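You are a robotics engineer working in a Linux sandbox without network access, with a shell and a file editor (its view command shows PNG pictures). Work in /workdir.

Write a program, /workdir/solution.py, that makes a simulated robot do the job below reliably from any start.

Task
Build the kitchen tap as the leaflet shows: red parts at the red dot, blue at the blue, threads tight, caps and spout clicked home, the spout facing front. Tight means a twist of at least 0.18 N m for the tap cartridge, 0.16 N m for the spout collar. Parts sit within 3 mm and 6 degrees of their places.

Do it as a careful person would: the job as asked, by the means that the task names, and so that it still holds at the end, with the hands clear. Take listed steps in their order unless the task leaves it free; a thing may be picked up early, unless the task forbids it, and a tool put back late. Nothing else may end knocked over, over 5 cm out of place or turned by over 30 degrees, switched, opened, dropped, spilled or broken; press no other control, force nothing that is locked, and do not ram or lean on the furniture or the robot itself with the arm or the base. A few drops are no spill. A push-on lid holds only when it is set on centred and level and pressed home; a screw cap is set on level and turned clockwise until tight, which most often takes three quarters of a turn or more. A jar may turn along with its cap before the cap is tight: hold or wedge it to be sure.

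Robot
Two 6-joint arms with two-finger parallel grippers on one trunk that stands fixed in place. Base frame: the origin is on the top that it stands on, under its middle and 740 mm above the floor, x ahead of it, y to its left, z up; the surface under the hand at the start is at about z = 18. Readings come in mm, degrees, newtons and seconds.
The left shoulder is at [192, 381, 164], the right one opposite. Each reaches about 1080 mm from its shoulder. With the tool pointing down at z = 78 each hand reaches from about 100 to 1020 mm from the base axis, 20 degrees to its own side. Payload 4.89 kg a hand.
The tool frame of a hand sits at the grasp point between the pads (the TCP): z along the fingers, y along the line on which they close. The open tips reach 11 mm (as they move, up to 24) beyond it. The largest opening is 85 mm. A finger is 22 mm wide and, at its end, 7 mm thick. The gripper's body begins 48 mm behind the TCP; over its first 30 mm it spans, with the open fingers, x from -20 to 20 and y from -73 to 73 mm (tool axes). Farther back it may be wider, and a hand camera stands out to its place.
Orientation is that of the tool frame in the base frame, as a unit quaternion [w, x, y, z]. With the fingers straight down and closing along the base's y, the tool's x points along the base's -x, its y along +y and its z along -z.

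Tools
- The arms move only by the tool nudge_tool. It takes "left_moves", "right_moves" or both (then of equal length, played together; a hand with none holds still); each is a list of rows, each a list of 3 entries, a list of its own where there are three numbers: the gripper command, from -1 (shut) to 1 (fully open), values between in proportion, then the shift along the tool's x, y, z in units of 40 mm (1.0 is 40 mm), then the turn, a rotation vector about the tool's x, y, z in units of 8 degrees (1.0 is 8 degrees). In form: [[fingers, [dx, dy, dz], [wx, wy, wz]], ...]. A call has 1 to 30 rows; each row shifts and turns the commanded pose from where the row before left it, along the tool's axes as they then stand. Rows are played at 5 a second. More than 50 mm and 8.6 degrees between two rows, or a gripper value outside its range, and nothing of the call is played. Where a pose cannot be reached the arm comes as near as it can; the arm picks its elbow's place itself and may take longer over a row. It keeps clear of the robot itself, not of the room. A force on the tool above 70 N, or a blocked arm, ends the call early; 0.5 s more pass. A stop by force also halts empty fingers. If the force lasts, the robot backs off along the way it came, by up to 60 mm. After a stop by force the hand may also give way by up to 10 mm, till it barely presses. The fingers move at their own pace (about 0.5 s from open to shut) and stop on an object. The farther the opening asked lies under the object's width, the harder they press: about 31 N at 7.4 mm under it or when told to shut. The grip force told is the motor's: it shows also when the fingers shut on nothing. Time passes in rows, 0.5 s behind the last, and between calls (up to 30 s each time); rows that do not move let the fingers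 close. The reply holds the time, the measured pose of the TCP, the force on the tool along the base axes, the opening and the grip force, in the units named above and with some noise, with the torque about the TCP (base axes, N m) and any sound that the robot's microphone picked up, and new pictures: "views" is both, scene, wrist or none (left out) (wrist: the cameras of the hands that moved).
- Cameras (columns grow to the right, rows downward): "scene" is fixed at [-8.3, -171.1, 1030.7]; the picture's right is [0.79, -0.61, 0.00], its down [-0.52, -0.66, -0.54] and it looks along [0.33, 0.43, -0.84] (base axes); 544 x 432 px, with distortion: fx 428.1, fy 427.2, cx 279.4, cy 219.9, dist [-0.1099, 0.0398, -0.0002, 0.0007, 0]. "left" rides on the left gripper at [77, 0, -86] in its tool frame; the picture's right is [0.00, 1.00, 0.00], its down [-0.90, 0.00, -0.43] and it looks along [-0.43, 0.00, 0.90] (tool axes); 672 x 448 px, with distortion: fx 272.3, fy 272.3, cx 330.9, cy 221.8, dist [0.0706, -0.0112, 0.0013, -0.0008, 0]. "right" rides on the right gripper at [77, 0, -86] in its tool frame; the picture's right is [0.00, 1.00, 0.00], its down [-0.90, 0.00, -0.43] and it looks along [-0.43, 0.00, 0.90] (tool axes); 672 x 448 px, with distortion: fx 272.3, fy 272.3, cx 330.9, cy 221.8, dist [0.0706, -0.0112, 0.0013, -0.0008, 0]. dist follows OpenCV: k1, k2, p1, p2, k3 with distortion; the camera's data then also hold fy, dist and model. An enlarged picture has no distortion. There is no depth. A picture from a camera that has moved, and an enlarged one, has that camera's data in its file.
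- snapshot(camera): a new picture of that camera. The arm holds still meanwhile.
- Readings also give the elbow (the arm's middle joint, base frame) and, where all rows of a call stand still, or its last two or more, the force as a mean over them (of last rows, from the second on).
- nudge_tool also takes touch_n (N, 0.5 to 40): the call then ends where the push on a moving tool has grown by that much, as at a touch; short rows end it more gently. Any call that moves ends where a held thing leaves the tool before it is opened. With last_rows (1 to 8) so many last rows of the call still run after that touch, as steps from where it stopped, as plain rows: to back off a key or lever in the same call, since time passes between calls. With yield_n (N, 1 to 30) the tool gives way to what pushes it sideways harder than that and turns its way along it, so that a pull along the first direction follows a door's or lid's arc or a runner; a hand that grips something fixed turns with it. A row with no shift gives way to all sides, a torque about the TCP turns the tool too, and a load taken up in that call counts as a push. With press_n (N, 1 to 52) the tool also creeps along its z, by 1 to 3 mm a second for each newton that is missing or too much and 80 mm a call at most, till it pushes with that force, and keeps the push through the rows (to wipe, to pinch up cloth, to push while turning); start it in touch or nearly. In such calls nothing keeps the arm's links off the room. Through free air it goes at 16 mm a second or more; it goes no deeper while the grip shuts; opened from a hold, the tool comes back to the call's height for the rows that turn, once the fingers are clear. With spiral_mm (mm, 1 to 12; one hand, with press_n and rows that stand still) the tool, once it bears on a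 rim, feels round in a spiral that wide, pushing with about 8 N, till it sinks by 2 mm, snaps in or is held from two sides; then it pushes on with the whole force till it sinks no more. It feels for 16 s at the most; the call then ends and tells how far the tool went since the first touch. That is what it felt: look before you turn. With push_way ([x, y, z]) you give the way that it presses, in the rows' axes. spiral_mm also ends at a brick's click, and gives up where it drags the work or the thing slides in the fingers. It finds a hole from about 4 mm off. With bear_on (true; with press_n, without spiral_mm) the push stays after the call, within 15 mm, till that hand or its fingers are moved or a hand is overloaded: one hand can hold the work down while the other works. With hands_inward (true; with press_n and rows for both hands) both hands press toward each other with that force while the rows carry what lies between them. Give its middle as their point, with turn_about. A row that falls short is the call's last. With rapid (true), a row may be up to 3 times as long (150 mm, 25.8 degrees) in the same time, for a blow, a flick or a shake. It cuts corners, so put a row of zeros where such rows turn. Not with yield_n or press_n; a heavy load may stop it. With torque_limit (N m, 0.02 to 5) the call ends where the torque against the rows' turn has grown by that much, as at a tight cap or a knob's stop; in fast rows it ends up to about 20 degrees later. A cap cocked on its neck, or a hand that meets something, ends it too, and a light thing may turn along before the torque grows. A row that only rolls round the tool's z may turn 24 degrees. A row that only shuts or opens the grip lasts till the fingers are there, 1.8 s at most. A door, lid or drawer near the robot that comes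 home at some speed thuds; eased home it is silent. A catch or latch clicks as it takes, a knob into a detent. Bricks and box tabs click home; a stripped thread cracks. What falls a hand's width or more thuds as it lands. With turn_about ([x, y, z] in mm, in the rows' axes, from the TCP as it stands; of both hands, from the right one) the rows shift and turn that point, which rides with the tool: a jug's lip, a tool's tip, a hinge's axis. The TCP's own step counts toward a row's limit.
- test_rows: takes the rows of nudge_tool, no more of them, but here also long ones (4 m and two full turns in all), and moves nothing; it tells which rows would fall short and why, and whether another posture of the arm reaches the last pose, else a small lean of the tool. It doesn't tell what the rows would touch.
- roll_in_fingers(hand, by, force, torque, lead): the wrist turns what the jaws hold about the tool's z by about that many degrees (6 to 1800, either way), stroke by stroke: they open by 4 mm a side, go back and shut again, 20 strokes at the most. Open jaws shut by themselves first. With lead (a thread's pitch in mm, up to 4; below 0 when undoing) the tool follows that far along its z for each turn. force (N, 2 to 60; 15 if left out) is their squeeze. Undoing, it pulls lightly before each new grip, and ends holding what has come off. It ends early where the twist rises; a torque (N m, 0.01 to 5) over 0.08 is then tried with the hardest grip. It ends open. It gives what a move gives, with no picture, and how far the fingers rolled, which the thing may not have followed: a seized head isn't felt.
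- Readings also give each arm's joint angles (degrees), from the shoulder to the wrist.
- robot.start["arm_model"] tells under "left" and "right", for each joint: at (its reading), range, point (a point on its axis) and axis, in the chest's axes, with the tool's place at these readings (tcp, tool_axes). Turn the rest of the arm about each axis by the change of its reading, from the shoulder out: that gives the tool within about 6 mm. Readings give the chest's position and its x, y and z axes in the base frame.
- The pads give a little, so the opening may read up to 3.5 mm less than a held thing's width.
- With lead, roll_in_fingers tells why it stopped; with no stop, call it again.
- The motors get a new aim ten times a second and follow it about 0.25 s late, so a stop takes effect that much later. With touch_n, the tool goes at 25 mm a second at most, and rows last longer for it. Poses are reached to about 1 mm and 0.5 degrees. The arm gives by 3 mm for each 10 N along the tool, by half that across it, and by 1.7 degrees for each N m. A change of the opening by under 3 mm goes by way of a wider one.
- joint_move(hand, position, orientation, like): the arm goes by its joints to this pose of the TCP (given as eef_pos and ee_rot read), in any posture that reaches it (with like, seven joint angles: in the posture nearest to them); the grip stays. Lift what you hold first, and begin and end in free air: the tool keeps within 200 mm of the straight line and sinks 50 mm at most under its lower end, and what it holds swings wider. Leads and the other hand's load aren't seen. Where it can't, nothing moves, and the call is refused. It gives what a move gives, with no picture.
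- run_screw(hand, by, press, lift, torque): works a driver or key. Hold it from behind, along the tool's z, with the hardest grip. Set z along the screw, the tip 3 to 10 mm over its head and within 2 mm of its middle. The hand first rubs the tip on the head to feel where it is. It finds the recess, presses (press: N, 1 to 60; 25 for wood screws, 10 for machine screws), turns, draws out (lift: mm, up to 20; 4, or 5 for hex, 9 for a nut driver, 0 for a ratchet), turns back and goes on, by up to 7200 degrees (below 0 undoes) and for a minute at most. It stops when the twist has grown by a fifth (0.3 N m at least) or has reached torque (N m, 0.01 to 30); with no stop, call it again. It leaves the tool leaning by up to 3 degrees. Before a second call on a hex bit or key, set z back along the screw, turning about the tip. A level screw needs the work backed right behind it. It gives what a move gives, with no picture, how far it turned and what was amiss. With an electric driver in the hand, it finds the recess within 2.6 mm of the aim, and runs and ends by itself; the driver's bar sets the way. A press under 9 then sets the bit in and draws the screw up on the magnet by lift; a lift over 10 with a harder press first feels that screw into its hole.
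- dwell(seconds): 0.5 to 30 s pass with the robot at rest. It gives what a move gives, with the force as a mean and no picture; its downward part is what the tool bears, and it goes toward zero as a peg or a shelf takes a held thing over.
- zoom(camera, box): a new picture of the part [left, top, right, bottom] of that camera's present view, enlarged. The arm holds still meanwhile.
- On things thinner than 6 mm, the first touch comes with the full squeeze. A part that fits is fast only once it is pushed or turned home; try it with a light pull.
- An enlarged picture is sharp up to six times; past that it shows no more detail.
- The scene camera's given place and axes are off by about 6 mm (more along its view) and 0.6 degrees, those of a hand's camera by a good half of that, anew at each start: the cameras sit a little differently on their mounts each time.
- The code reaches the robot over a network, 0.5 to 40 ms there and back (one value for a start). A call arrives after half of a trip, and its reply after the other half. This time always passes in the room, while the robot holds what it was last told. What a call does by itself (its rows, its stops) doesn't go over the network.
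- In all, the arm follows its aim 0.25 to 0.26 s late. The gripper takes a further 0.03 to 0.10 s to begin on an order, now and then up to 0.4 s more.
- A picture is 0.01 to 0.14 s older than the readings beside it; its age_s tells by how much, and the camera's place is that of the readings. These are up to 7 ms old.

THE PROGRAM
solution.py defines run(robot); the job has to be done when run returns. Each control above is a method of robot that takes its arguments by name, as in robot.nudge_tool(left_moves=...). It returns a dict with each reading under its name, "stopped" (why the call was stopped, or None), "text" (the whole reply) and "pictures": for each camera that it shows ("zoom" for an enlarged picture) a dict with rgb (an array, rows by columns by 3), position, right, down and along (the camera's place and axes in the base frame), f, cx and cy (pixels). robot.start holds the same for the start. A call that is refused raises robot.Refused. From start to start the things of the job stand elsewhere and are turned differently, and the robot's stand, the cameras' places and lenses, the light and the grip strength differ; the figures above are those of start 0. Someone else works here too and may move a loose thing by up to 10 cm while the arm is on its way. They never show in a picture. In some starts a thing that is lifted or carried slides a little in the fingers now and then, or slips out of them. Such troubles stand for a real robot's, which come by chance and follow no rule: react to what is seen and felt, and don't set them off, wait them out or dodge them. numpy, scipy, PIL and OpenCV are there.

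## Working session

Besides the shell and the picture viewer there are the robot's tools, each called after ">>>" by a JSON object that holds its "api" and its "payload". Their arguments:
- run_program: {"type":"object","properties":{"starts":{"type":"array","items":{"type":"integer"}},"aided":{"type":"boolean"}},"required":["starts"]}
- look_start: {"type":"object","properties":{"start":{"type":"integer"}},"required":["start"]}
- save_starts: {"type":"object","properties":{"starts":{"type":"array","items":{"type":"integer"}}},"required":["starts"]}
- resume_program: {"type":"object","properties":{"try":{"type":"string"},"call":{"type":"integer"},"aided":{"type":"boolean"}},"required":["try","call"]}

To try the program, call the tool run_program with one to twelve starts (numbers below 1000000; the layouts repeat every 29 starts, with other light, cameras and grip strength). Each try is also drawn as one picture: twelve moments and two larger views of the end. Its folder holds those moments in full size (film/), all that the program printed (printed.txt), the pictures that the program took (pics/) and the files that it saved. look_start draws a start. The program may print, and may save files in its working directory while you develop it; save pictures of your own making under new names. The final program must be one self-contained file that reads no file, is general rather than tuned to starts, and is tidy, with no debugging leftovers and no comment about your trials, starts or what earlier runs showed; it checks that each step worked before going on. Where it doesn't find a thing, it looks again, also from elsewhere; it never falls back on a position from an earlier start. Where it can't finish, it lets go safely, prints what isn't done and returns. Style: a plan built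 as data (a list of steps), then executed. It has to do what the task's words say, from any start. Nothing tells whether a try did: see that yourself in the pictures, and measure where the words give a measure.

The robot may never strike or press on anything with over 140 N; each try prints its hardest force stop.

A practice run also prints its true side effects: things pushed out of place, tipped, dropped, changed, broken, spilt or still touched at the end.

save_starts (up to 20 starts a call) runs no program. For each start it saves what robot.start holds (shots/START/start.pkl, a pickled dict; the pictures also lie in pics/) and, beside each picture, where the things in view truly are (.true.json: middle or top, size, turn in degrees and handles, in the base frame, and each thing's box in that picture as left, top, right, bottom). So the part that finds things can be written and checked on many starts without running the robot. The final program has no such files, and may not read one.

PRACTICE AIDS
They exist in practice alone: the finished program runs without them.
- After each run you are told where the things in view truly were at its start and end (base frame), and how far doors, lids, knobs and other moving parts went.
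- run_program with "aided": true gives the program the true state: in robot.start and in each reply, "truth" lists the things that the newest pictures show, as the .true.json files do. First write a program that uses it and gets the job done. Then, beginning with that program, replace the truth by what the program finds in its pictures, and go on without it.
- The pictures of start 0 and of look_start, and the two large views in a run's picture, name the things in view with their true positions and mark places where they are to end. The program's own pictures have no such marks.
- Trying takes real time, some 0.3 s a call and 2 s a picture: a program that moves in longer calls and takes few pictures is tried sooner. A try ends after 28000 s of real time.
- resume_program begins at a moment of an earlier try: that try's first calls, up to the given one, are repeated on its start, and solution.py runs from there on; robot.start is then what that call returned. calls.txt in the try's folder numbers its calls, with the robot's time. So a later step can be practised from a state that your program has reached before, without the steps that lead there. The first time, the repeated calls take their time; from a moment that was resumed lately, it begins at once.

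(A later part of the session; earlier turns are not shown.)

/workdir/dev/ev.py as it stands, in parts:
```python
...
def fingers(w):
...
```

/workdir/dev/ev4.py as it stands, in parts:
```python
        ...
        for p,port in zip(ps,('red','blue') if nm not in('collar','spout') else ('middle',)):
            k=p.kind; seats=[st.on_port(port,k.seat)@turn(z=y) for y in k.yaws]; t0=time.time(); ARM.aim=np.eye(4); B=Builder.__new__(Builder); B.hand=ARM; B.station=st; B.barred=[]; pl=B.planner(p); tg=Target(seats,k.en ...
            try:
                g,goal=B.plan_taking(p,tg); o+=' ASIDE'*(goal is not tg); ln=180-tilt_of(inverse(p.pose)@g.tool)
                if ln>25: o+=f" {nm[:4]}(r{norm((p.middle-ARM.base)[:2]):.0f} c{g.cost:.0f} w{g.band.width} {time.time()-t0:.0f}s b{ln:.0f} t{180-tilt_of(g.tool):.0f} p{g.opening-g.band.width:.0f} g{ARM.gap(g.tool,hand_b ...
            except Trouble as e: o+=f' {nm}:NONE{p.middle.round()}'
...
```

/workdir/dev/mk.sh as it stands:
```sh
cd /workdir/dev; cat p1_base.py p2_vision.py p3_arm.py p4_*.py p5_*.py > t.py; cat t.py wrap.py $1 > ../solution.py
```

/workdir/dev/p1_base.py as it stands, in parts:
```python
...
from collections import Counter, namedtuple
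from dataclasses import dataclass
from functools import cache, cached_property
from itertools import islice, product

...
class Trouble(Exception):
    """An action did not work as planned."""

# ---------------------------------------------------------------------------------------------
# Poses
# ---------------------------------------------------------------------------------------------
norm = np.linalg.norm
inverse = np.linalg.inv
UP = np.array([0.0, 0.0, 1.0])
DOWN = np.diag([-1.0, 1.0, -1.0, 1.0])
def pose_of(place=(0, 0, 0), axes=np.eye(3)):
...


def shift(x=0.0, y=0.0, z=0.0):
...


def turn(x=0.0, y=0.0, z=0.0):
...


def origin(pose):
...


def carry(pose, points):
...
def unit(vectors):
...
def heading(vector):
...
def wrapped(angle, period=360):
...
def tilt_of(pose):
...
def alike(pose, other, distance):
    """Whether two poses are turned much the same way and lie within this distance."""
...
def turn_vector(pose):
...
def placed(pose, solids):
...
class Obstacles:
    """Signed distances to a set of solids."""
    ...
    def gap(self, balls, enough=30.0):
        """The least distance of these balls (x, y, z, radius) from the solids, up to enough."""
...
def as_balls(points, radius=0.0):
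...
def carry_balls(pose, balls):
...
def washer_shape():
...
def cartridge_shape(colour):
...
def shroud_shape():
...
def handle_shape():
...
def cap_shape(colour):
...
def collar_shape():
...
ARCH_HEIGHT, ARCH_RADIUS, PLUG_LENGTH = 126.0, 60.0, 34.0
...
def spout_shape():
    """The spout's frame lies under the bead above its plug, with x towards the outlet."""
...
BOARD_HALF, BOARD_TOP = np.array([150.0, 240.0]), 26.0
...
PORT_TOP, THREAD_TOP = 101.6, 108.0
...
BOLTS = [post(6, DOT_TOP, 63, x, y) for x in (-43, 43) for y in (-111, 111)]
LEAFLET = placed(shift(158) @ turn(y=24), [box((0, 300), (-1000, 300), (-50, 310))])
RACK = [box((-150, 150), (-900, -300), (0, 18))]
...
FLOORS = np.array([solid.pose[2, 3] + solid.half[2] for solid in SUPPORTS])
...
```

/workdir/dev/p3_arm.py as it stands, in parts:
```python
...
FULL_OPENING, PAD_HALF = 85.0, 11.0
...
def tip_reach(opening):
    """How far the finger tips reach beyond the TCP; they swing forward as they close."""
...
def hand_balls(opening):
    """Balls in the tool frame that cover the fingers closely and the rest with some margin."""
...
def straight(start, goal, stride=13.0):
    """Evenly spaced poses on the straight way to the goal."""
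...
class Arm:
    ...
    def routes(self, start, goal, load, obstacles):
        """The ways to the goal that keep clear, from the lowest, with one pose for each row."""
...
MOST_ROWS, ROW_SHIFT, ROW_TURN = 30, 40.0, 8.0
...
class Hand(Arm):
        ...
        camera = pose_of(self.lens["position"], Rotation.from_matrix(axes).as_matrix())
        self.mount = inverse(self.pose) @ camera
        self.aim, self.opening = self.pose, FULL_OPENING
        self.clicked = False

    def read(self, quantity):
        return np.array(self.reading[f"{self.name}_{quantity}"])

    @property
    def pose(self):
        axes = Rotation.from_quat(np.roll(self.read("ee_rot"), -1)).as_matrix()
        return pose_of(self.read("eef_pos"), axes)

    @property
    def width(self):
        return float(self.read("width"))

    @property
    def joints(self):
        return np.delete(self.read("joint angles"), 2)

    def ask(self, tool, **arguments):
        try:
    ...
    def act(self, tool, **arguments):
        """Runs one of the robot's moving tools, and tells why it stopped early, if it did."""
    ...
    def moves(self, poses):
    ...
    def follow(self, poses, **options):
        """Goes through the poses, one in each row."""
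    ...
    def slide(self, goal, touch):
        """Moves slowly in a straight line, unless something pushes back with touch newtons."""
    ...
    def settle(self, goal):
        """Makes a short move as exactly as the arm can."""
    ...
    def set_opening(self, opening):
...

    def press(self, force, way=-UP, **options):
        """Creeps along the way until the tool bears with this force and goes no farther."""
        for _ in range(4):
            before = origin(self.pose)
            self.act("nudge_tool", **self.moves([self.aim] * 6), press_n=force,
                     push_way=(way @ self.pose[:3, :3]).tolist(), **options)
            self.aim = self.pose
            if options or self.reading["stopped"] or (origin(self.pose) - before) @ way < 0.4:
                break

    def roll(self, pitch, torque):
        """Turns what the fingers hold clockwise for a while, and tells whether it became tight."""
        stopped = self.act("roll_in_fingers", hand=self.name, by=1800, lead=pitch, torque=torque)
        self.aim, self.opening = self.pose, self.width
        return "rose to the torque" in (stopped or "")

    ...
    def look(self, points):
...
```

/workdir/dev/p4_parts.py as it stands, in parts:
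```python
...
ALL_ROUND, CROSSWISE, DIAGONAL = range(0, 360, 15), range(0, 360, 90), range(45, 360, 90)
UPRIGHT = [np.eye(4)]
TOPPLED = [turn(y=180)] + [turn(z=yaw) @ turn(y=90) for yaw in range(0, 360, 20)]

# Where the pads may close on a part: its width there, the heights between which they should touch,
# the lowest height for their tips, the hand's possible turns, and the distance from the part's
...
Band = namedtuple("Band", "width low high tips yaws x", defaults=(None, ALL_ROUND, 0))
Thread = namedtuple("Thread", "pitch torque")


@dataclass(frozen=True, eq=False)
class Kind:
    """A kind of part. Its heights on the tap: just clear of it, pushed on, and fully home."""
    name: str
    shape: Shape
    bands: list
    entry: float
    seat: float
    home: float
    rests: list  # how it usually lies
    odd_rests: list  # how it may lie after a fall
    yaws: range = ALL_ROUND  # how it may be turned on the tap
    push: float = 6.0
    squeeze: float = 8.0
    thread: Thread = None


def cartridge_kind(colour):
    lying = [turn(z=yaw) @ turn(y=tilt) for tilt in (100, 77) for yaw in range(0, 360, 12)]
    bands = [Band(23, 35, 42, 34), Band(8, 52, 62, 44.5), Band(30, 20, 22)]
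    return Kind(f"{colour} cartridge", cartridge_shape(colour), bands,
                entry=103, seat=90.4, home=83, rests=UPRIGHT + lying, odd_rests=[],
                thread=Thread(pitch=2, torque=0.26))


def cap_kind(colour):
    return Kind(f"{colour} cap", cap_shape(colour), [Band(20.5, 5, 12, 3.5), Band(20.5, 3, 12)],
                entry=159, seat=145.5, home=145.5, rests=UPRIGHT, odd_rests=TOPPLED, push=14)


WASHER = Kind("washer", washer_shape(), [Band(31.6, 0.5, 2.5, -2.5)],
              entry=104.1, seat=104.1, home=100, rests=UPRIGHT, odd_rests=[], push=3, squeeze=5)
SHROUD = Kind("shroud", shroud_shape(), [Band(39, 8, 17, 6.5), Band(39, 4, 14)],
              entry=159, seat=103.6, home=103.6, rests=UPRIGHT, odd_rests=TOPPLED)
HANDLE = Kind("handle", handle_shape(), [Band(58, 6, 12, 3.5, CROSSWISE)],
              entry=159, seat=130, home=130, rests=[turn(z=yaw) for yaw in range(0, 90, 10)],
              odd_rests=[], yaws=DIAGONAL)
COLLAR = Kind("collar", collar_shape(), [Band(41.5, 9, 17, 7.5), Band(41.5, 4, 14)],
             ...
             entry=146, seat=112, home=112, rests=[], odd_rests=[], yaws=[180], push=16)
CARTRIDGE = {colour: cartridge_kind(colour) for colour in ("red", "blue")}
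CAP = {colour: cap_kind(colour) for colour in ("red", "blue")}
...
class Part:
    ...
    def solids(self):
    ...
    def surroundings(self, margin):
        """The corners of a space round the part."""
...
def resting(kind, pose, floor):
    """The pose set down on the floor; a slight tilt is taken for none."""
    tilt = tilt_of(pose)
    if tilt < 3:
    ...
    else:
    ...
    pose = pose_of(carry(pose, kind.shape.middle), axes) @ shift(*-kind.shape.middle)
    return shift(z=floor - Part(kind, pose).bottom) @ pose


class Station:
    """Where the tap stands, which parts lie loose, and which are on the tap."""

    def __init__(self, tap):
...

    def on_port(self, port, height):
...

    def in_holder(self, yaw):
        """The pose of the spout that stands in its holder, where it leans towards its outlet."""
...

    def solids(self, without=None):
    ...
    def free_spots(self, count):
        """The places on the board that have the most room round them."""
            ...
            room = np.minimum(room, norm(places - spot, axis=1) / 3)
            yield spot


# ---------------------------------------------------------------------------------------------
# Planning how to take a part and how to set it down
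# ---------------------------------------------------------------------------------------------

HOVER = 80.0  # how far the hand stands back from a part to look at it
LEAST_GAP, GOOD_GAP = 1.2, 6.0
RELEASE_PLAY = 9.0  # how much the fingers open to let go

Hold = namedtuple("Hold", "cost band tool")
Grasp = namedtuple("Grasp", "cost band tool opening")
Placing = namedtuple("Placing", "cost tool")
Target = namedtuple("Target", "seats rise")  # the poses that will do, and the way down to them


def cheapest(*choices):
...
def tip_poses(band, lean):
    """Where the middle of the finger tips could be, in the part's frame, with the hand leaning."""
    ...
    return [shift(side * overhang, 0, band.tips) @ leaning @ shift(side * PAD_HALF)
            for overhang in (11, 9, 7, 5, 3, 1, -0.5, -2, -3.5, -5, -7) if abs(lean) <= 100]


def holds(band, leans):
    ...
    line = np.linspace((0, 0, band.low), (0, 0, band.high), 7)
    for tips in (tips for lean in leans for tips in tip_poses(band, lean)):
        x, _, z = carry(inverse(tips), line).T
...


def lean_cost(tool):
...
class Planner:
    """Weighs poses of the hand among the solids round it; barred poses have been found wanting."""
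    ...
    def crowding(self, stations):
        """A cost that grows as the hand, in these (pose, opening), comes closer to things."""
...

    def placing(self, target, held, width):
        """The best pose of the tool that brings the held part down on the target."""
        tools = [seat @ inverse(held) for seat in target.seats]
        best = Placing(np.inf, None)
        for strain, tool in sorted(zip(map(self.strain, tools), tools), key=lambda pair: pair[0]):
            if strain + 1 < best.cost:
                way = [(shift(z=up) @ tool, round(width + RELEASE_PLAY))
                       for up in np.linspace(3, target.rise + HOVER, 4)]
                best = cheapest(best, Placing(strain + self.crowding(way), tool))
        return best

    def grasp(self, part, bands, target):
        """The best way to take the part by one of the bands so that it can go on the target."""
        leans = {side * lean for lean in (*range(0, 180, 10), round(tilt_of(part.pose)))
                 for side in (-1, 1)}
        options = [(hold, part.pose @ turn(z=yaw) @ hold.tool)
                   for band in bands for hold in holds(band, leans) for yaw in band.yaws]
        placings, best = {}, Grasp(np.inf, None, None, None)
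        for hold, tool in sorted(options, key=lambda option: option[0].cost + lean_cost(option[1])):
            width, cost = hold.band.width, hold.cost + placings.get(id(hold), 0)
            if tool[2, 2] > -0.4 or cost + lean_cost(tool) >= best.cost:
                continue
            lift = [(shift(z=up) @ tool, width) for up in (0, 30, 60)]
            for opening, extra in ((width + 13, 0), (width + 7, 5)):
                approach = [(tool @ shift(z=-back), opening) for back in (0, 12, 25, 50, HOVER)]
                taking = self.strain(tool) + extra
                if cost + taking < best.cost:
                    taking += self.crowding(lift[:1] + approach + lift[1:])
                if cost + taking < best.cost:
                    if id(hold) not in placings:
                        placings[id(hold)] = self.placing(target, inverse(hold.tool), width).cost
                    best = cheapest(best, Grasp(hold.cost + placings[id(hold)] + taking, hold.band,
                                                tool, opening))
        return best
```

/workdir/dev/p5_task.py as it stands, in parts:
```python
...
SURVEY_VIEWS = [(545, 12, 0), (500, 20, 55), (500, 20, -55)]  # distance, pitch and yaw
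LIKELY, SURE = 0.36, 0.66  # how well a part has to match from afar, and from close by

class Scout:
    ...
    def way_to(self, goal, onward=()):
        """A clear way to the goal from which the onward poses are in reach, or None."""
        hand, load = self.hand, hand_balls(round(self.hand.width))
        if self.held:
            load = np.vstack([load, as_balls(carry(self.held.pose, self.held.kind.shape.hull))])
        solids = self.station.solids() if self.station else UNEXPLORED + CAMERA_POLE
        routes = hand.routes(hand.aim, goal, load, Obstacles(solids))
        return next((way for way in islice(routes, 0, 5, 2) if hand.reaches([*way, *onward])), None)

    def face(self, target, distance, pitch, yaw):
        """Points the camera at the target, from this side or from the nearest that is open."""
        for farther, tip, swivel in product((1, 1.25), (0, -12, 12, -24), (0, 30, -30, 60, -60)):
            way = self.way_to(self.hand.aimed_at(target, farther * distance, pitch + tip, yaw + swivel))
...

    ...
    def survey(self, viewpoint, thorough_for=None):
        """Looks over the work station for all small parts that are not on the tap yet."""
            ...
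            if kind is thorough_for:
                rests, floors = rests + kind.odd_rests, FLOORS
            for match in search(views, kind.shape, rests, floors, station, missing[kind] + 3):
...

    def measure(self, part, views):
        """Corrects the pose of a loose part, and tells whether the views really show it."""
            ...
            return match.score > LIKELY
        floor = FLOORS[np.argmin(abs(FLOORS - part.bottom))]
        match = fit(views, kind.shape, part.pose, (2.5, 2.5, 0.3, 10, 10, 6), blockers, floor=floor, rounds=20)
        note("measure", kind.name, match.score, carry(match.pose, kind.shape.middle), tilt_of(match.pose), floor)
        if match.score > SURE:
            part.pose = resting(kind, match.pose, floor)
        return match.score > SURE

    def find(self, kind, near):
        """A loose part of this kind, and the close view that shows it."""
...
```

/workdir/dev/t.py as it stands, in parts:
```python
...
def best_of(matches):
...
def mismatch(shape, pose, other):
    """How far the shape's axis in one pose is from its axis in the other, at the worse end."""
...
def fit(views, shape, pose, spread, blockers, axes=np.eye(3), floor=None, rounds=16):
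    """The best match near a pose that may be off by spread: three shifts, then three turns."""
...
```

```bash
cd /workdir/dev; mkdir -p old; cp p?_*.py old/; python3 - <<'E'
import re
s=open('p3_arm.py').read()
s=s.replace('''    @property
    def joints(self):
        return np.delete''','''    @property
    def gripping(self):
        return self.read("grip_force") > 2.5 and self.width > 2

    @property
    def joints(self):
        return np.delete''')
a=s.index("    def press(self"); b=s.index("    def roll(self")
s=s[:a]+'''    def creep(self, way, force, rows=6, **options):
        """Goes along the way while the rows last or until it bears, and tells how far it went."""
        before = origin(self.pose)
        self.act("nudge_tool", **self.moves([self.aim] * rows), press_n=force,
                 push_way=(way @ self.pose[:3, :3]).tolist(), **options)
        self.aim = self.pose
        return (origin(self.pose) - before) @ way

    def press(self, force, distance=0.0):
        """Goes down, by about the distance, until the tool bears with this force."""
        while distance > -10 and self.gripping:
            gone = self.creep(-UP, force, rows=int(np.clip(5 + distance / 2, 6, MOST_ROWS)))
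            if gone < 0.4:
                break
            distance -= gone

'''+s[b:]
open('p3_arm.py','w').write(s)
s=open('p1_base.py').read()
s=s.replace("LEAFLET = placed(shift(158)","LEAFLET = placed(shift(155)")
open('p1_base.py','w').write(s)

s=open('p4_parts.py').read()
a=s.index("# Where the pads may close"); b=s.index("CARTRIDGE = {")
s=s[:a]+'''Thread = namedtuple("Thread", "pitch torque")


@dataclass(frozen=True, eq=False)
class Band:
    """A stretch of a part, between two heights, on which the pads may close."""
    width: float
    low: float
    high: float
    tips: float = None  # how low the finger tips may be; without it the band is not for fitting
    yaws: range = ALL_ROUND  # how the hand may be turned about the part
    lean: float = 100  # how far it may lean from the part's axis
    x: float = 0  # the band's distance from the part's axis
    squeeze: float = 8  # how much narrower than the band the fingers are asked to close
    graze: float = 0  # how much closer than usual the tips may come to what is under the part


@dataclass(frozen=True, eq=False)
class Kind:
    """A kind of part. Its heights on the tap: just clear of it, pushed on, and fully home."""
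    name: str
    shape: Shape
    bands: list
    entry: float
    seat: float
    home: float
    rests: list = ()  # how it usually lies
    odd_rests: list = ()  # how it may lie after a fall
    yaws: range = ALL_ROUND  # how it may be turned on the tap
    ledge: float = PORT_TOP  # the height at which the finger tips would meet the tap
    push: float = 6
    thread: Thread = None


def cartridge_kind(colour):
    lying = [turn(z=yaw) @ turn(y=tilt) for tilt in (100, 77) for yaw in range(0, 360, 12)]
    bands = [Band(23, 35, 42, tips=34), Band(8, 52, 62, tips=44.5), Band(30, 20, 22, lean=170)]
    return Kind(f"{colour} cartridge", cartridge_shape(colour), bands, entry=103, seat=90.4,
                home=83, rests=UPRIGHT + lying, thread=Thread(pitch=2, torque=0.26))


def cap_kind(colour):
    bands = [Band(20.5, 5, 12, tips=3.5), Band(20.5, 3, 12, lean=170)]
    return Kind(f"{colour} cap", cap_shape(colour), bands, entry=159, seat=146.3, home=146.3,
                rests=UPRIGHT, odd_rests=TOPPLED, ledge=144, push=14)


WASHER = Kind("washer", washer_shape(),
              [Band(31.6, 0.5, 2.5, tips=-2.5, squeeze=5),
               Band(31.6, 1, 3, tips=-0.7, lean=0, squeeze=3.5, graze=2.5)],
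              entry=104.1, seat=100, home=100, rests=UPRIGHT, push=3)
SHROUD = Kind("shroud", shroud_shape(), [Band(39, 8, 17, tips=6.5), Band(39, 4, 14, lean=170)],
              entry=159, seat=104, home=104, rests=UPRIGHT, odd_rests=TOPPLED)
HANDLE = Kind("handle", handle_shape(),
              [Band(58, 6, 12, tips=3.5, yaws=CROSSWISE),
               Band(35.5, 6, 12, tips=3.5, yaws=DIAGONAL, lean=10)],
              entry=159, seat=129.5, home=129.5, rests=[turn(z=yaw) for yaw in range(0, 90, 10)],
              yaws=DIAGONAL)
COLLAR = Kind("collar", collar_shape(), [Band(41.5, 9, 17, tips=7.5), Band(41.5, 4, 14, lean=170)],
              entry=108, seat=100.3, home=94.3, rests=UPRIGHT, odd_rests=TOPPLED,
              thread=Thread(pitch=1.5, torque=0.24))
SPOUT = Kind("spout", spout_shape(), [Band(21, 140, 160, tips=136, yaws=[0], x=6)],
             entry=146, seat=112, home=112, yaws=[180], push=16)
'''+s[b:]
s=s.replace('''    def in_holder(self, yaw):''','''    def target(self, kind, port):
        seats = [self.on_port(port, kind.seat) @ turn(z=yaw) for yaw in kind.yaws]
        return Target(seats, kind.entry - kind.seat, kind.ledge, port)

    def in_holder(self, yaw):''')
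s=s.replace('''Target = namedtuple("Target", "seats rise")  # the poses that will do, and the way down to them\n''','')
s=s.replace('''class Station:''','''# Where a part is to be put: the poses that will do, the length of the way down to them, the height
# at which the finger tips would be stopped, and the port, if it is on the tap.
Target = namedtuple("Target", "seats rise ledge port", defaults=(0, BOARD_TOP, None))


class Station:''')
s=s.replace('''            yield spot
''','''            yield spot

    def asides(self, part):
        """Targets at which the part could be laid aside."""
        kind = part.kind
        if kind is SPOUT:
            yield Target([self.in_holder(yaw) for yaw in range(-120, -30, 20)], PLUG_LENGTH)
            return
        tilts = sorted({round(tilt_of(rest)) for rest in (*kind.rests, *kind.odd_rests)})
        for tilt, spot, yaw in product(tilts, self.free_spots(3), range(180, 540, 60)):
            if abs(tilt - tilt_of(part.pose)) < 100 and (tilt or yaw == 180):
                pose = shift(*spot) @ turn(z=yaw) @ turn(y=tilt) @ shift(*-kind.shape.middle)
                pose = resting(kind, pose, BOARD_TOP)
                yield Target([pose @ turn(z=roll) for roll in ALL_ROUND])
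''')
s=s.replace("for overhang in (11, 9, 7, 5, 3, 1, -0.5, -2, -3.5, -5, -7) if abs(lean) <= 100]","for overhang in (11, 9, 7, 5, 3, 1, -0.5, -2, -3.5, -5, -7)]")
s=s.replace("for tips in (tips for lean in leans for tips in tip_poses(band, lean)):","for tips in (tips for lean in leans if abs(lean) <= band.lean for tips in tip_poses(band, lean)):")
a=s.index("    def placing(self")
s=s[:a]+'''    def placing(self, target, held, width):
        """The best pose of the tool that brings the held part down on the target."""
        tips = list(product((-PAD_HALF, PAD_HALF), (-width / 2, width / 2), [tip_reach(width)]))
        tools = [seat @ inverse(held) for seat in target.seats]
        tools = [shift(z=max(0, target.ledge - carry(tool, tips)[:, 2].min())) @ tool for tool in tools]
        best = Placing(np.inf, None)
        for strain, tool in sorted(zip(map(self.strain, tools), tools), key=lambda pair: pair[0]):
            if strain + 1 < best.cost:
                way = [(shift(z=up) @ tool, round(width + RELEASE_PLAY))
                       for up in np.linspace(3, target.rise + HOVER, 4)]
                best = cheapest(best, Placing(strain + self.crowding(way), tool))
        return best

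    def taking(self, tool, band, opening):
        """The cost of coming in to this pose of the tool, closing on the band and lifting."""
        tool = shift(z=band.graze) @ tool
        lift = [(shift(z=up) @ tool, band.width) for up in (0, 30, 60)]
        approach = [(tool @ shift(z=-back), opening) for back in (0, 12, 25, 50, HOVER)]
        return self.crowding(lift[:1] + approach + lift[1:]) + 6 * band.graze

    def grasp(self, part, bands, target):
        """The best way to take the part by one of the bands so that it can go on the target."""
        leans = {side * lean for lean in (*range(0, 180, 10), round(tilt_of(part.pose)))
                 for side in (-1, 1)}
        options = [(hold, part.pose @ turn(z=yaw) @ hold.tool)
                   for band in bands for hold in holds(band, leans) for yaw in band.yaws]
        itself, placings, best = Obstacles(part.solids), {}, Grasp(np.inf, None, None, None)
        for hold, tool in sorted(options, key=lambda option: option[0].cost + lean_cost(option[1])):
            band, cost = hold.band, hold.cost + placings.get(id(hold), 0)
            if tool[2, 2] > -0.4 or cost + lean_cost(tool) >= best.cost:
                continue
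            for opening, extra in ((band.width + 13, 0), (band.width + 7, 5)):
                taking = self.strain(tool) + extra
                if cost + taking < best.cost:
                    taking += self.taking(tool, band, opening)
                if cost + taking < best.cost and itself.gap(carry_balls(tool, hand_balls(opening))) > 0.3:
                    if id(hold) not in placings:
                        placings[id(hold)] = self.placing(target, inverse(hold.tool), band.width).cost
                    best = cheapest(best, Grasp(hold.cost + placings[id(hold)] + taking, band, tool, opening))
        return best
'''
open('p4_parts.py','w').write(s)

s=open('p5_task.py').read()
s=s.replace('''        hand, load = self.hand, hand_balls(round(self.hand.width))
        if self.held:
            load = np.vstack([load, as_balls(carry(self.held.pose, self.held.kind.shape.hull))])
''','''        hand, load = self.hand, [hand_balls(round(self.hand.width))]
        if self.held:
            load.append(as_balls(carry(self.held.pose, self.held.kind.shape.hull)))
        else:
            load.append(hand_balls(round(hand.opening)))
''').replace("hand.routes(hand.aim, goal, load, Obstacles(solids))","hand.routes(hand.aim, goal, np.vstack(load), Obstacles(solids))")
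s=s.replace('''        for farther, tip, swivel in product(''','''        self.hand.opening = FULL_OPENING
        for farther, tip, swivel in product(''')
s=s.replace("rests, floors = rests + kind.odd_rests, FLOORS","rests, floors = [*rests, *kind.odd_rests], FLOORS")
s=s.replace('''        floor = FLOORS[np.argmin(abs(FLOORS - part.bottom))]
        match = fit(views, kind.shape, part.pose, (2.5, 2.5, 0.3, 10, 10, 6), blockers, floor=floor, rounds=20)
''','''        floor = next((floor for floor in FLOORS if abs(floor - part.bottom) < 2), None)
        spread = (2.5, 2.5, 1.5 if floor is None else 0.3, 10, 10, 6)
        match = fit(views, kind.shape, part.pose, spread, blockers, floor=floor, rounds=20)
''').replace('''            part.pose = resting(kind, match.pose, floor)
        return match.score > SURE
''','''            part.pose = resting(kind, match.pose, floor)
        return match.score > SURE
''')
a=s.index("# ---------------------------------------------------------------------------------------------\n# Building")
s=s[:a].rstrip()+'''

    def examine(self, kind, port):
        """Looks from two sides whether a part of this kind sits on the port, and notes how."""
        station, views = self.station, []
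        station.built.pop((kind, port), None)
        guesses = [Part(kind, station.on_port(port, height) @ turn(z=kind.yaws[0]))
                   for height in np.arange(kind.home, kind.entry + 4, 8)]
        for pitch, yaw in PORT_VIEWS:
            self.face(guesses[0].middle, 190 + kind.shape.radius, pitch, yaw)
            views.append(self.hand.look(np.vstack([guess.surroundings(10) for guess in guesses])))
        station.loose = [part for part in station.loose if norm((part.middle - guesses[0].middle)[:2]) > 20]
        matches = [fit(views, kind.shape, guess.pose, (2.5, 2.5, 3, 8, 8, 12), station.solids(), rounds=20)
                   for guess in guesses]
        match = best_of(matches)
        change = inverse(guesses[0].pose) @ match.pose
        note("examine", kind.name, np.array([m.score for m in matches]), origin(change), turn_vector(change))
        if match.score > SURE:
            part = Part(kind, match.pose)
            if norm(origin(change)[:2]) < SLACK and tilt_of(change) < SLACK_ANGLE and part.pose[2, 3] < kind.seat + SLACK:
                station.built[kind, port] = part
            else:
                station.loose.append(part)


# ---------------------------------------------------------------------------------------------
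# Building
# ---------------------------------------------------------------------------------------------

@dataclass(eq=False)
class Load(Part):
    """A part in the fingers, with its pose in the tool frame."""
    target: Target


class Builder(Scout):
    """Takes the parts and fits them on the tap."""

    def __init__(self, robot, wanted):
        super().__init__(robot, wanted)
        self.barred = []  # poses of the tool that were out of reach or did not work

    def planner(self, without=None):
        return Planner(self.hand, self.station.solids(without), self.barred)

    def carried(self):
        return Part(self.held.kind, self.hand.pose @ self.held.pose)

    def go_before(self, tool, stand):
        """Goes to the stand, if there is a way there and on to the pose of the tool."""
        way = self.way_to(stand, onward=[tool])
        if way:
            self.hand.follow(way)
        else:
            note("barred")
            self.barred.append(tool)
        return bool(way)

    def close_on(self, tool, band, way_in):
        """Comes in to the pose of the tool from the given side, and grips the band."""
        hand = self.hand
        hand.settle(shift(*(10 - HOVER) * way_in) @ tool)
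        hand.slide(shift(*-4 * way_in) @ tool, touch=8)
        self.grip(tool, band)

    def grip(self, tool, band):
        hand = self.hand
        hand.settle(tool)
        hand.set_opening(band.width - band.squeeze)
        note("closed", hand.width, band.width, origin(inverse(hand.pose) @ tool), hand.read("ft_force"), hand.read("grip_force"))
        if not hand.gripping or abs(hand.width - band.width) > 3:
            self.barred.append(tool)
            raise Trouble("the fingers did not close on it")

    def plan_taking(self, part, target):
        """A grasp and its target: the given one, else a spot where the part can be taken better."""
        kind, planner = part.kind, self.planner(without=part)
        fitting = [band for band in kind.bands if band.tips is not None]
        grasp = planner.grasp(part, fitting, target)
        if grasp.band:
            return grasp, target
        for aside in self.station.asides(part):
            if planner.grasp(Part(kind, aside.seats[0]), fitting, target).band:
                grasp = planner.grasp(part, kind.bands, aside)
                if grasp.band:
                    return grasp, aside
        raise Trouble("there is no way to take it")

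    def take(self, kind, target):
        """Picks up a part of this kind for the target."""
        hand, looked = self.hand, False
        part, overview = self.find(kind, origin(target.seats[0]))
        for _ in range(12):
            grasp, goal = self.plan_taking(part, target)
            hand.opening, hover = grasp.opening, grasp.tool @ shift(z=-HOVER)
            note("grasp", grasp.cost, grasp.band.width, grasp.opening, 180 - tilt_of(grasp.tool), 180 - tilt_of(inverse(part.pose) @ grasp.tool), goal is target)
            if looked and alike(hand.aim, hover, 12):
                break
            if self.go_before(grasp.tool, hover):
                looked = True
                if not self.measure(part, [overview, hand.look(part.surroundings(15))]):
                    raise Trouble("it is no longer where it was")
        else:
            raise Trouble("it is out of reach")
        if abs(hand.width - grasp.opening) > 2:
            hand.set_opening(grasp.opening)
        self.close_on(grasp.tool, grasp.band, grasp.tool[:3, 2])
        off = origin(inverse(hand.pose) @ grasp.tool) * [1, 0, 1]
        hand.slide(shift(z=PLUG_LENGTH + 12 if kind is SPOUT else 18) @ hand.aim, touch=20)
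        self.held = Load(kind, shift(*off) @ inverse(grasp.tool) @ part.pose, goal)
        self.station.loose.remove(part)

    def check_hold(self):
        """Looks whether the part has slid between the fingers."""
        hand, part = self.hand, self.carried()
        shape, view = part.kind.shape, hand.look(part.surroundings(15))
        sight = unit((part.middle - view.eye) @ hand.pose[:3, :3])
        axes = (hand.pose @ turn(y=np.degrees(np.arctan2(sight[0], sight[2]))))[:3, :3]
        sway = 30 / shape.radius
        match = fit([view], shape, part.pose, (0.8, 0.3, 0.1, sway / 3, sway, 0.5), [], axes, rounds=20)
        change = inverse(hand.pose) @ match.pose
        note("in hand", part.kind.name, match.score, carry(change, shape.middle) - self.held.middle, turn_vector(change @ inverse(self.held.pose)), mismatch(shape, match.pose, part.pose))
        if match.score < SURE or mismatch(shape, match.pose, part.pose) > 1.5:
            for far in (4, 10, 4, 2):
                spread = (far, 0.3, far, sway / 3, far * sway, 0.5)
                match = best_of([match, fit([view], shape, match.pose, spread, [], axes, rounds=20)])
                change = inverse(hand.pose) @ match.pose
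                note("  slid", match.score, carry(change, shape.middle) - self.held.middle, turn_vector(change @ inverse(self.held.pose)))
        if not hand.gripping or match.score < LIKELY:
            raise Trouble("it is not to be seen between the fingers")
        self.held.pose = inverse(hand.pose) @ match.pose

    def plan_putting(self):
        """The pose of the tool for putting the held part down: aside, if not on its target."""
        held, planner = self.held, self.planner()
        for held.target in chain([held.target], self.station.asides(self.carried())):
            tool = planner.placing(held.target, held.pose, self.hand.width).tool
            if tool is not None:
                return tool
        raise Trouble("there is no way to put it down")

    def bring_over(self):
        """Carries the held part to just above its target, and gives the pose to go down to."""
        hand, looked = self.hand, False
        for _ in range(12):
            tool = self.plan_putting()
            entry = shift(z=self.held.target.rise + 3) @ tool
            if looked and alike(hand.aim, shift(z=17) @ entry, 3):
                hand.settle(entry)
                return tool
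            if self.go_before(tool, shift(z=17) @ entry):
                looked = True
                self.check_hold()
        raise Trouble("it cannot be brought to its place")

    def put_down(self):
        """Pushes the held part on its target, feeling round for the way in if need be."""
        hand, tool = self.hand, self.bring_over()
        kind, port = self.held.kind, self.held.target.port
        force = kind.push if port else LIGHT

        def excess():
            return hand.pose[2, 3] - tool[2, 3]

        note("over", origin(self.carried().pose) - origin(self.held.target.seats[0]), 180 - tilt_of(hand.pose))
        hand.clicked = False
        hand.press(force, excess())
        note("pressed", excess(), hand.clicked, hand.read("ft_force"))
        if port and excess() > SLACK and not hand.clicked:
            hand.creep(-UP, force, spiral_mm=3)
            hand.press(force, excess())
            note("spiral", excess(), hand.clicked, hand.read("ft_force"))
        if excess() > 2 * SLACK and not hand.clicked:
            raise Trouble(f"it stopped {excess():.0f} mm short of its seat")
        if port:
            self.station.built[kind, port] = self.carried()
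        else:
            self.station.loose.append(Part(kind, resting(kind, self.carried().pose, BOARD_TOP)))
        self.held = None

    def let_go(self):
        if self.hand.gripping:
            self.hand.set_opening(self.hand.width + RELEASE_PLAY)

    def back_off(self):
        """Lifts the hand, having let go of anything that it does not carry."""
        hand = self.hand
        if not self.held:
            self.let_go()
        hand.aim = hand.pose
        hand.follow(straight(hand.aim, shift(z=HOVER) @ hand.aim, stride=10))

    def regrip(self, kind, port):
        """Takes hold of a part on the tap from straight above."""
        hand, part, band = self.hand, self.station.built[kind, port], kind.bands[0]
        seat = self.station.on_port(port, np.clip(part.pose[2, 3], kind.home, kind.seat))
        seat = pose_of(origin(seat), turn(z=heading(part.pose[:3, 0])))
        target = Target([seat @ turn(z=yaw) for yaw in band.yaws])
        held = inverse(shift(band.x, 0, band.tips + tip_reach(band.width)) @ DOWN)
        tool = self.planner(without=part).placing(target, held, band.width).tool
        self.let_go()
        if tool is not None and alike(hand.pose, tool, 4):
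            return self.grip(tool, band)
        self.back_off()
        hand.opening = band.width + 13
        if tool is None or not self.go_before(tool, shift(z=HOVER) @ tool):
            raise Trouble("it is out of reach")
        self.close_on(tool, band, -UP)

    def set_on(self, kind, port):
        """Fetches a part and pushes it on its port, by way of the board if it has to."""
        for _ in range(3):
            if (kind, port) in self.station.built:
                return
            if not self.held:
                self.take(kind, self.station.target(kind, port))
            self.put_down()
            if (kind, port) not in self.station.built:
                self.back_off()
        raise Trouble("it cannot be taken in a way that fits")

    def tighten(self, kind, port):
        hand, part = self.hand, self.station.built[kind, port]
        self.regrip(kind, port)
        hand.press(kind.push)
        for _ in range(4):
            before = hand.pose[2, 3]
            tight = hand.roll(*kind.thread)
            part.pose = shift(z=hand.pose[2, 3] - before) @ part.pose
            note("rolled", tight, part.pose[2, 3], hand.reading.get("fingers rolled"), hand.reading["stopped"])
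            if tight:
                return
        raise Trouble("it does not become tight")

    def click_home(self, kind, port):
        """Presses harder if no click was heard yet; if there still is none, tries a light pull."""
        hand = self.hand
        if not hand.clicked:
            self.regrip(kind, port)
            hand.press(2 * kind.push)
        if not hand.clicked and hand.creep(UP, LIGHT, rows=4) > SLACK:
            raise Trouble("it does not click home")

    def inspect(self, kind, port):
        """Steps back, looks whether the part is home, and turns it if it points the wrong way."""
        hand, station = self.hand, self.station
        for _ in range(3):
            self.back_off()
            self.examine(kind, port)
            part, home = station.built.get((kind, port)), station.on_port(port, kind.home)
            if not part or abs(part.pose[2, 3] - kind.home) > SLACK:
                raise Trouble("it does not sit right")
            yaw = heading((inverse(home) @ part.pose)[:3, 0])
            part.pose = home @ turn(z=yaw)
            twist = wrapped(kind.yaws[0] - yaw, kind.shape.period) if kind.shape.period else 0
            if abs(twist) < SLACK_ANGLE:
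                return
            self.regrip(kind, port)
            hand.slide(home @ turn(z=twist) @ inverse(home) @ hand.aim, touch=15)
        raise Trouble("it cannot be turned the right way")

    def withdraw(self):
        self.face(carry(self.station.tap, (0, 0, PORT_TOP)), 500, 25, 0)

    def recover(self, kind=None, port=None):
        """Brings the hand into the open after a failure, and looks how things stand now."""
        hand = self.hand
        hand.act("dwell", seconds=1)
        hand.aim = hand.pose
        if not hand.gripping:
            self.held = None
        if hand.pose[2, 3] < LOW or (hand.gripping and not self.held):
            self.back_off()
        if kind and not self.held:
            self.survey(SURVEY_VIEWS[0], kind)
            self.examine(kind, port)

    def give_up(self):
        """Lays aside what the hand holds, and lifts the hand."""
        with suppress(Trouble):
            self.recover()
            if self.held:
                self.held.target = Target([])
                self.put_down()
        with suppress(Trouble):
            if self.held:
                self.hand.press(LIGHT, self.carried().bottom)
            self.held = None
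            self.back_off()


def note(*words):
    pass


# ---------------------------------------------------------------------------------------------
# The plan
# ---------------------------------------------------------------------------------------------

Step = namedtuple("Step", "title actions arguments", defaults=((),))


def fitting(kind, port, *fastening):
    actions = [Builder.set_on, *fastening, Builder.inspect]
    return Step(f"fit the {kind.name} at the {port} port", actions, (kind, port))


SIDES = ("red", "blue")
PLAN = [
    Step("park the idle hand", [Builder.park_idle_hand]),
    Step("find the tap's body", [Builder.find_tap, Builder.calibrate]),
    *[fitting(WASHER, side) for side in SIDES],
    *[fitting(CARTRIDGE[side], side, Builder.tighten) for side in SIDES],
    *[fitting(SHROUD, side) for side in SIDES],
    *[fitting(HANDLE, side) for side in SIDES],
    *[fitting(CAP[side], side, Builder.click_home) for side in SIDES],
    fitting(COLLAR, "middle", Builder.tighten),
    fitting(SPOUT, "middle", Builder.click_home),
    Step("take the hand away", [Builder.withdraw]),
]
ATTEMPTS = 6


def carry_out(builder, step):
    """Tries the step until it works, and tells whether it did."""
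    builder.barred.clear()
    for attempt in range(ATTEMPTS):
        try:
            note("==", step.title)
            if attempt:
                builder.recover(*step.arguments)
            for action in step.actions:
                action(builder, *step.arguments)
            return True
        except Trouble as trouble:
            print(f"Attempt {attempt + 1} to {step.title}: {trouble}")
            note("TROUBLE", trouble)
    return False


def run(robot):
    builder = Builder(robot, [step.arguments for step in PLAN if step.arguments])
    for number, step in enumerate(PLAN):
        if not carry_out(builder, step):
            builder.give_up()
            print("Not done:", "; ".join(step.title for step in PLAN[number:]))
            return
    print("The tap is built.")
'''
s=s.replace('''LIKELY, SURE = 0.36''','''PORT_VIEWS = [(45, 40), (45, -40)]
SLACK, SLACK_ANGLE = 2.0, 4.0  # how far a fitted part may be from its place
LIGHT, LOW = 3.0, 260.0
LIKELY, SURE = 0.36''')
open('p5_task.py','w').write(s)
s=open('p1_base.py').read()
s=s.replace("from dataclasses","from contextlib import suppress\nfrom dataclasses").replace("import islice, product","import chain, islice, product")
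open('p1_base.py','w').write(s)
s=open('p4_parts.py').read()
s=s.replace('''"""The pose set down on the floor; a slight tilt is taken for none."""''','''"""The pose set down on the floor, if there is one; a slight tilt is taken for none."""''')
s=s.replace("    return shift(z=floor - Part(kind, pose).bottom) @ pose","    return pose if floor is None else shift(z=floor - Part(kind, pose).bottom) @ pose")
open('p4_parts.py','w').write(s)
s=open('ev4.py').read()
s=s.replace("tg=Target(seats,k.entry-k.seat)","tg=st.target(k,port)").replace("if ln>25:","if ln>25 or g.band is not k.bands[0]:")
open('ev4.py','w').write(s)
E
sh mk.sh; ls /tmp/sv1.pkl /tmp/sv7.pkl; cp /tmp/sv1.pkl /tmp/sv7.pkl . ; sed -i "s#/tmp/sv#sv#g" ev4.py; (OMP_NUM_THREADS=1 timeout 560 python3 - 0 1 2 3 4 5 6 7 8 9 10 11 12 13 14 15 16 < ev4.py > /tmp/o1 2>&1 &  OMP_NUM_THREADS=1 timeout 560 python3 - 17 18 19 20 21 22 23 24 25 26 27 28 < ev4.py > /tmp/o2 2>&1; wait); cat /tmp/o1 /tmp/o2
```

```text
/tmp/sv1.pkl
/tmp/sv7.pkl
0 9  cart(r166 c22 w8 1s b10 t10 p13 g30.0)
1 11  cart(r231 c74 w23 1s b100 t9 p13 g4.8)
2 11  cart(r366 c79 w23 1s b80 t21 p13 g1.9) hand(r198 c23 w35.5 0s b10 t10 p13 g5.3)
3 10  cart(r175 c21 w8 1s b10 t10 p13 g30.0)
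4 11  cart(r224 c17 w8 0s b0 t0 p13 g22.9) cart(r175 c20 w8 1s b10 t10 p13 g30.0) hand(r406 c16 w35.5 1s b0 t0 p13 g5.3)
5 9  cart(r226 c17 w8 0s b0 t0 p13 g27.5)
6 11  cart(r136 c29 w8 1s b20 t20 p13 g19.5)
7 8  hand(r382 c15 w35.5 1s b0 t0 p13 g5.3)
8 12  cart(r148 c25 w8 1s b20 t20 p13 g18.7) hand(r209 c23 w35.5 0s b10 t10 p13 g5.3)
9 9  cart(r213 c20 w8 1s b10 t10 p13 g30.0)
10 13  cart(r387 c67 w23 1s b90 t10 p13 g6.6) cart(r230 c17 w8 0s b0 t0 p13 g30.0) hand(r445 c19 w35.5 0s b10 t8 p13 g6.4)
11 10  cart(r253 c70 w23 1s b90 t10 p13 g5.2) cart(r220 c20 w8 1s b10 t10 p13 g30.0) hand(r489 c15 w35.5 0s b0 t0 p13 g5.3)
12 9 
13 10  cart(r154 c25 w8 1s b20 t20 p13 g21.2) hand(r417 c15 w35.5 0s b0 t0 p13 g5.3)
14 7 
15 9 
16 10  cart(r223 c17 w8 0s b0 t0 p13 g30.0) cart(r364 c20 w8 1s b10 t10 p13 g16.4)
17 9  hand(r380 c17 w35.5 0s b0 t0 p13 g5.3) hand(r168 c35 w58 0s b30 t30 p13 g6.4)
18 8  cap(r176 c44 w20.5 1s b30 t30 p13 g3.8)
19 9  cart(r327 c66 w23 1s b90 t10 p13 g6.6)
20 10  cart(r597 c55 w8 2s b70 t30 p13 g5.9) hand(r458 c18 w35.5 0s b0 t0 p13 g5.3)
21 8 
22 10  wash(r174 c58 w31.6 1s b40 t40 p13 g3.8) cart(r414 c66 w23 1s b90 t10 p13 g6.6) hand(r389 c16 w35.5 1s b0 t0 p13 g5.3) hand(r244 c15 w35.5 0s b0 t0 p13 g5.3)
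23 11  cart(r280 c69 w23 1s b90 t10 p13 g5.9)
24 9  cap(r197 c29 w20.5 1s b30 t12 p13 g6.0)
25 11 
26 15  cart(r180 c20 w8 1s b10 t10 p13 g18.8) ASIDE cart(r539 c48 w30 4s b80 t9 p13 g6.1)
27 10  cart(r200 c20 w8 1s b10 t10 p13 g30.0) hand(r443 c15 w35.5 1s b0 t0 p13 g5.3)
28 16  ASIDE cart(r390 c42 w30 7s b74 t1 p13 g7.4) hand(r167 c36 w58 0s b30 t30 p13 g6.4)
```

```bash
cd /workdir/dev; python3 - <<'E'
s=open('p5_task.py').read()
s=s.replace("    builder.barred.clear()\n","    builder.start_afresh()\n")
s=s.replace('''    def planner(self, without=None):''','''    def start_afresh(self):
        self.barred, self.mistaken, self.hand.clicked = [], [], False

    def planner(self, without=None):''')
open('p5_task.py','w').write(s)
E
sh mk.sh; python3 -m pyflakes t.py 2>&1 | head
```

```text
python3.13: No module named pyflakes
```

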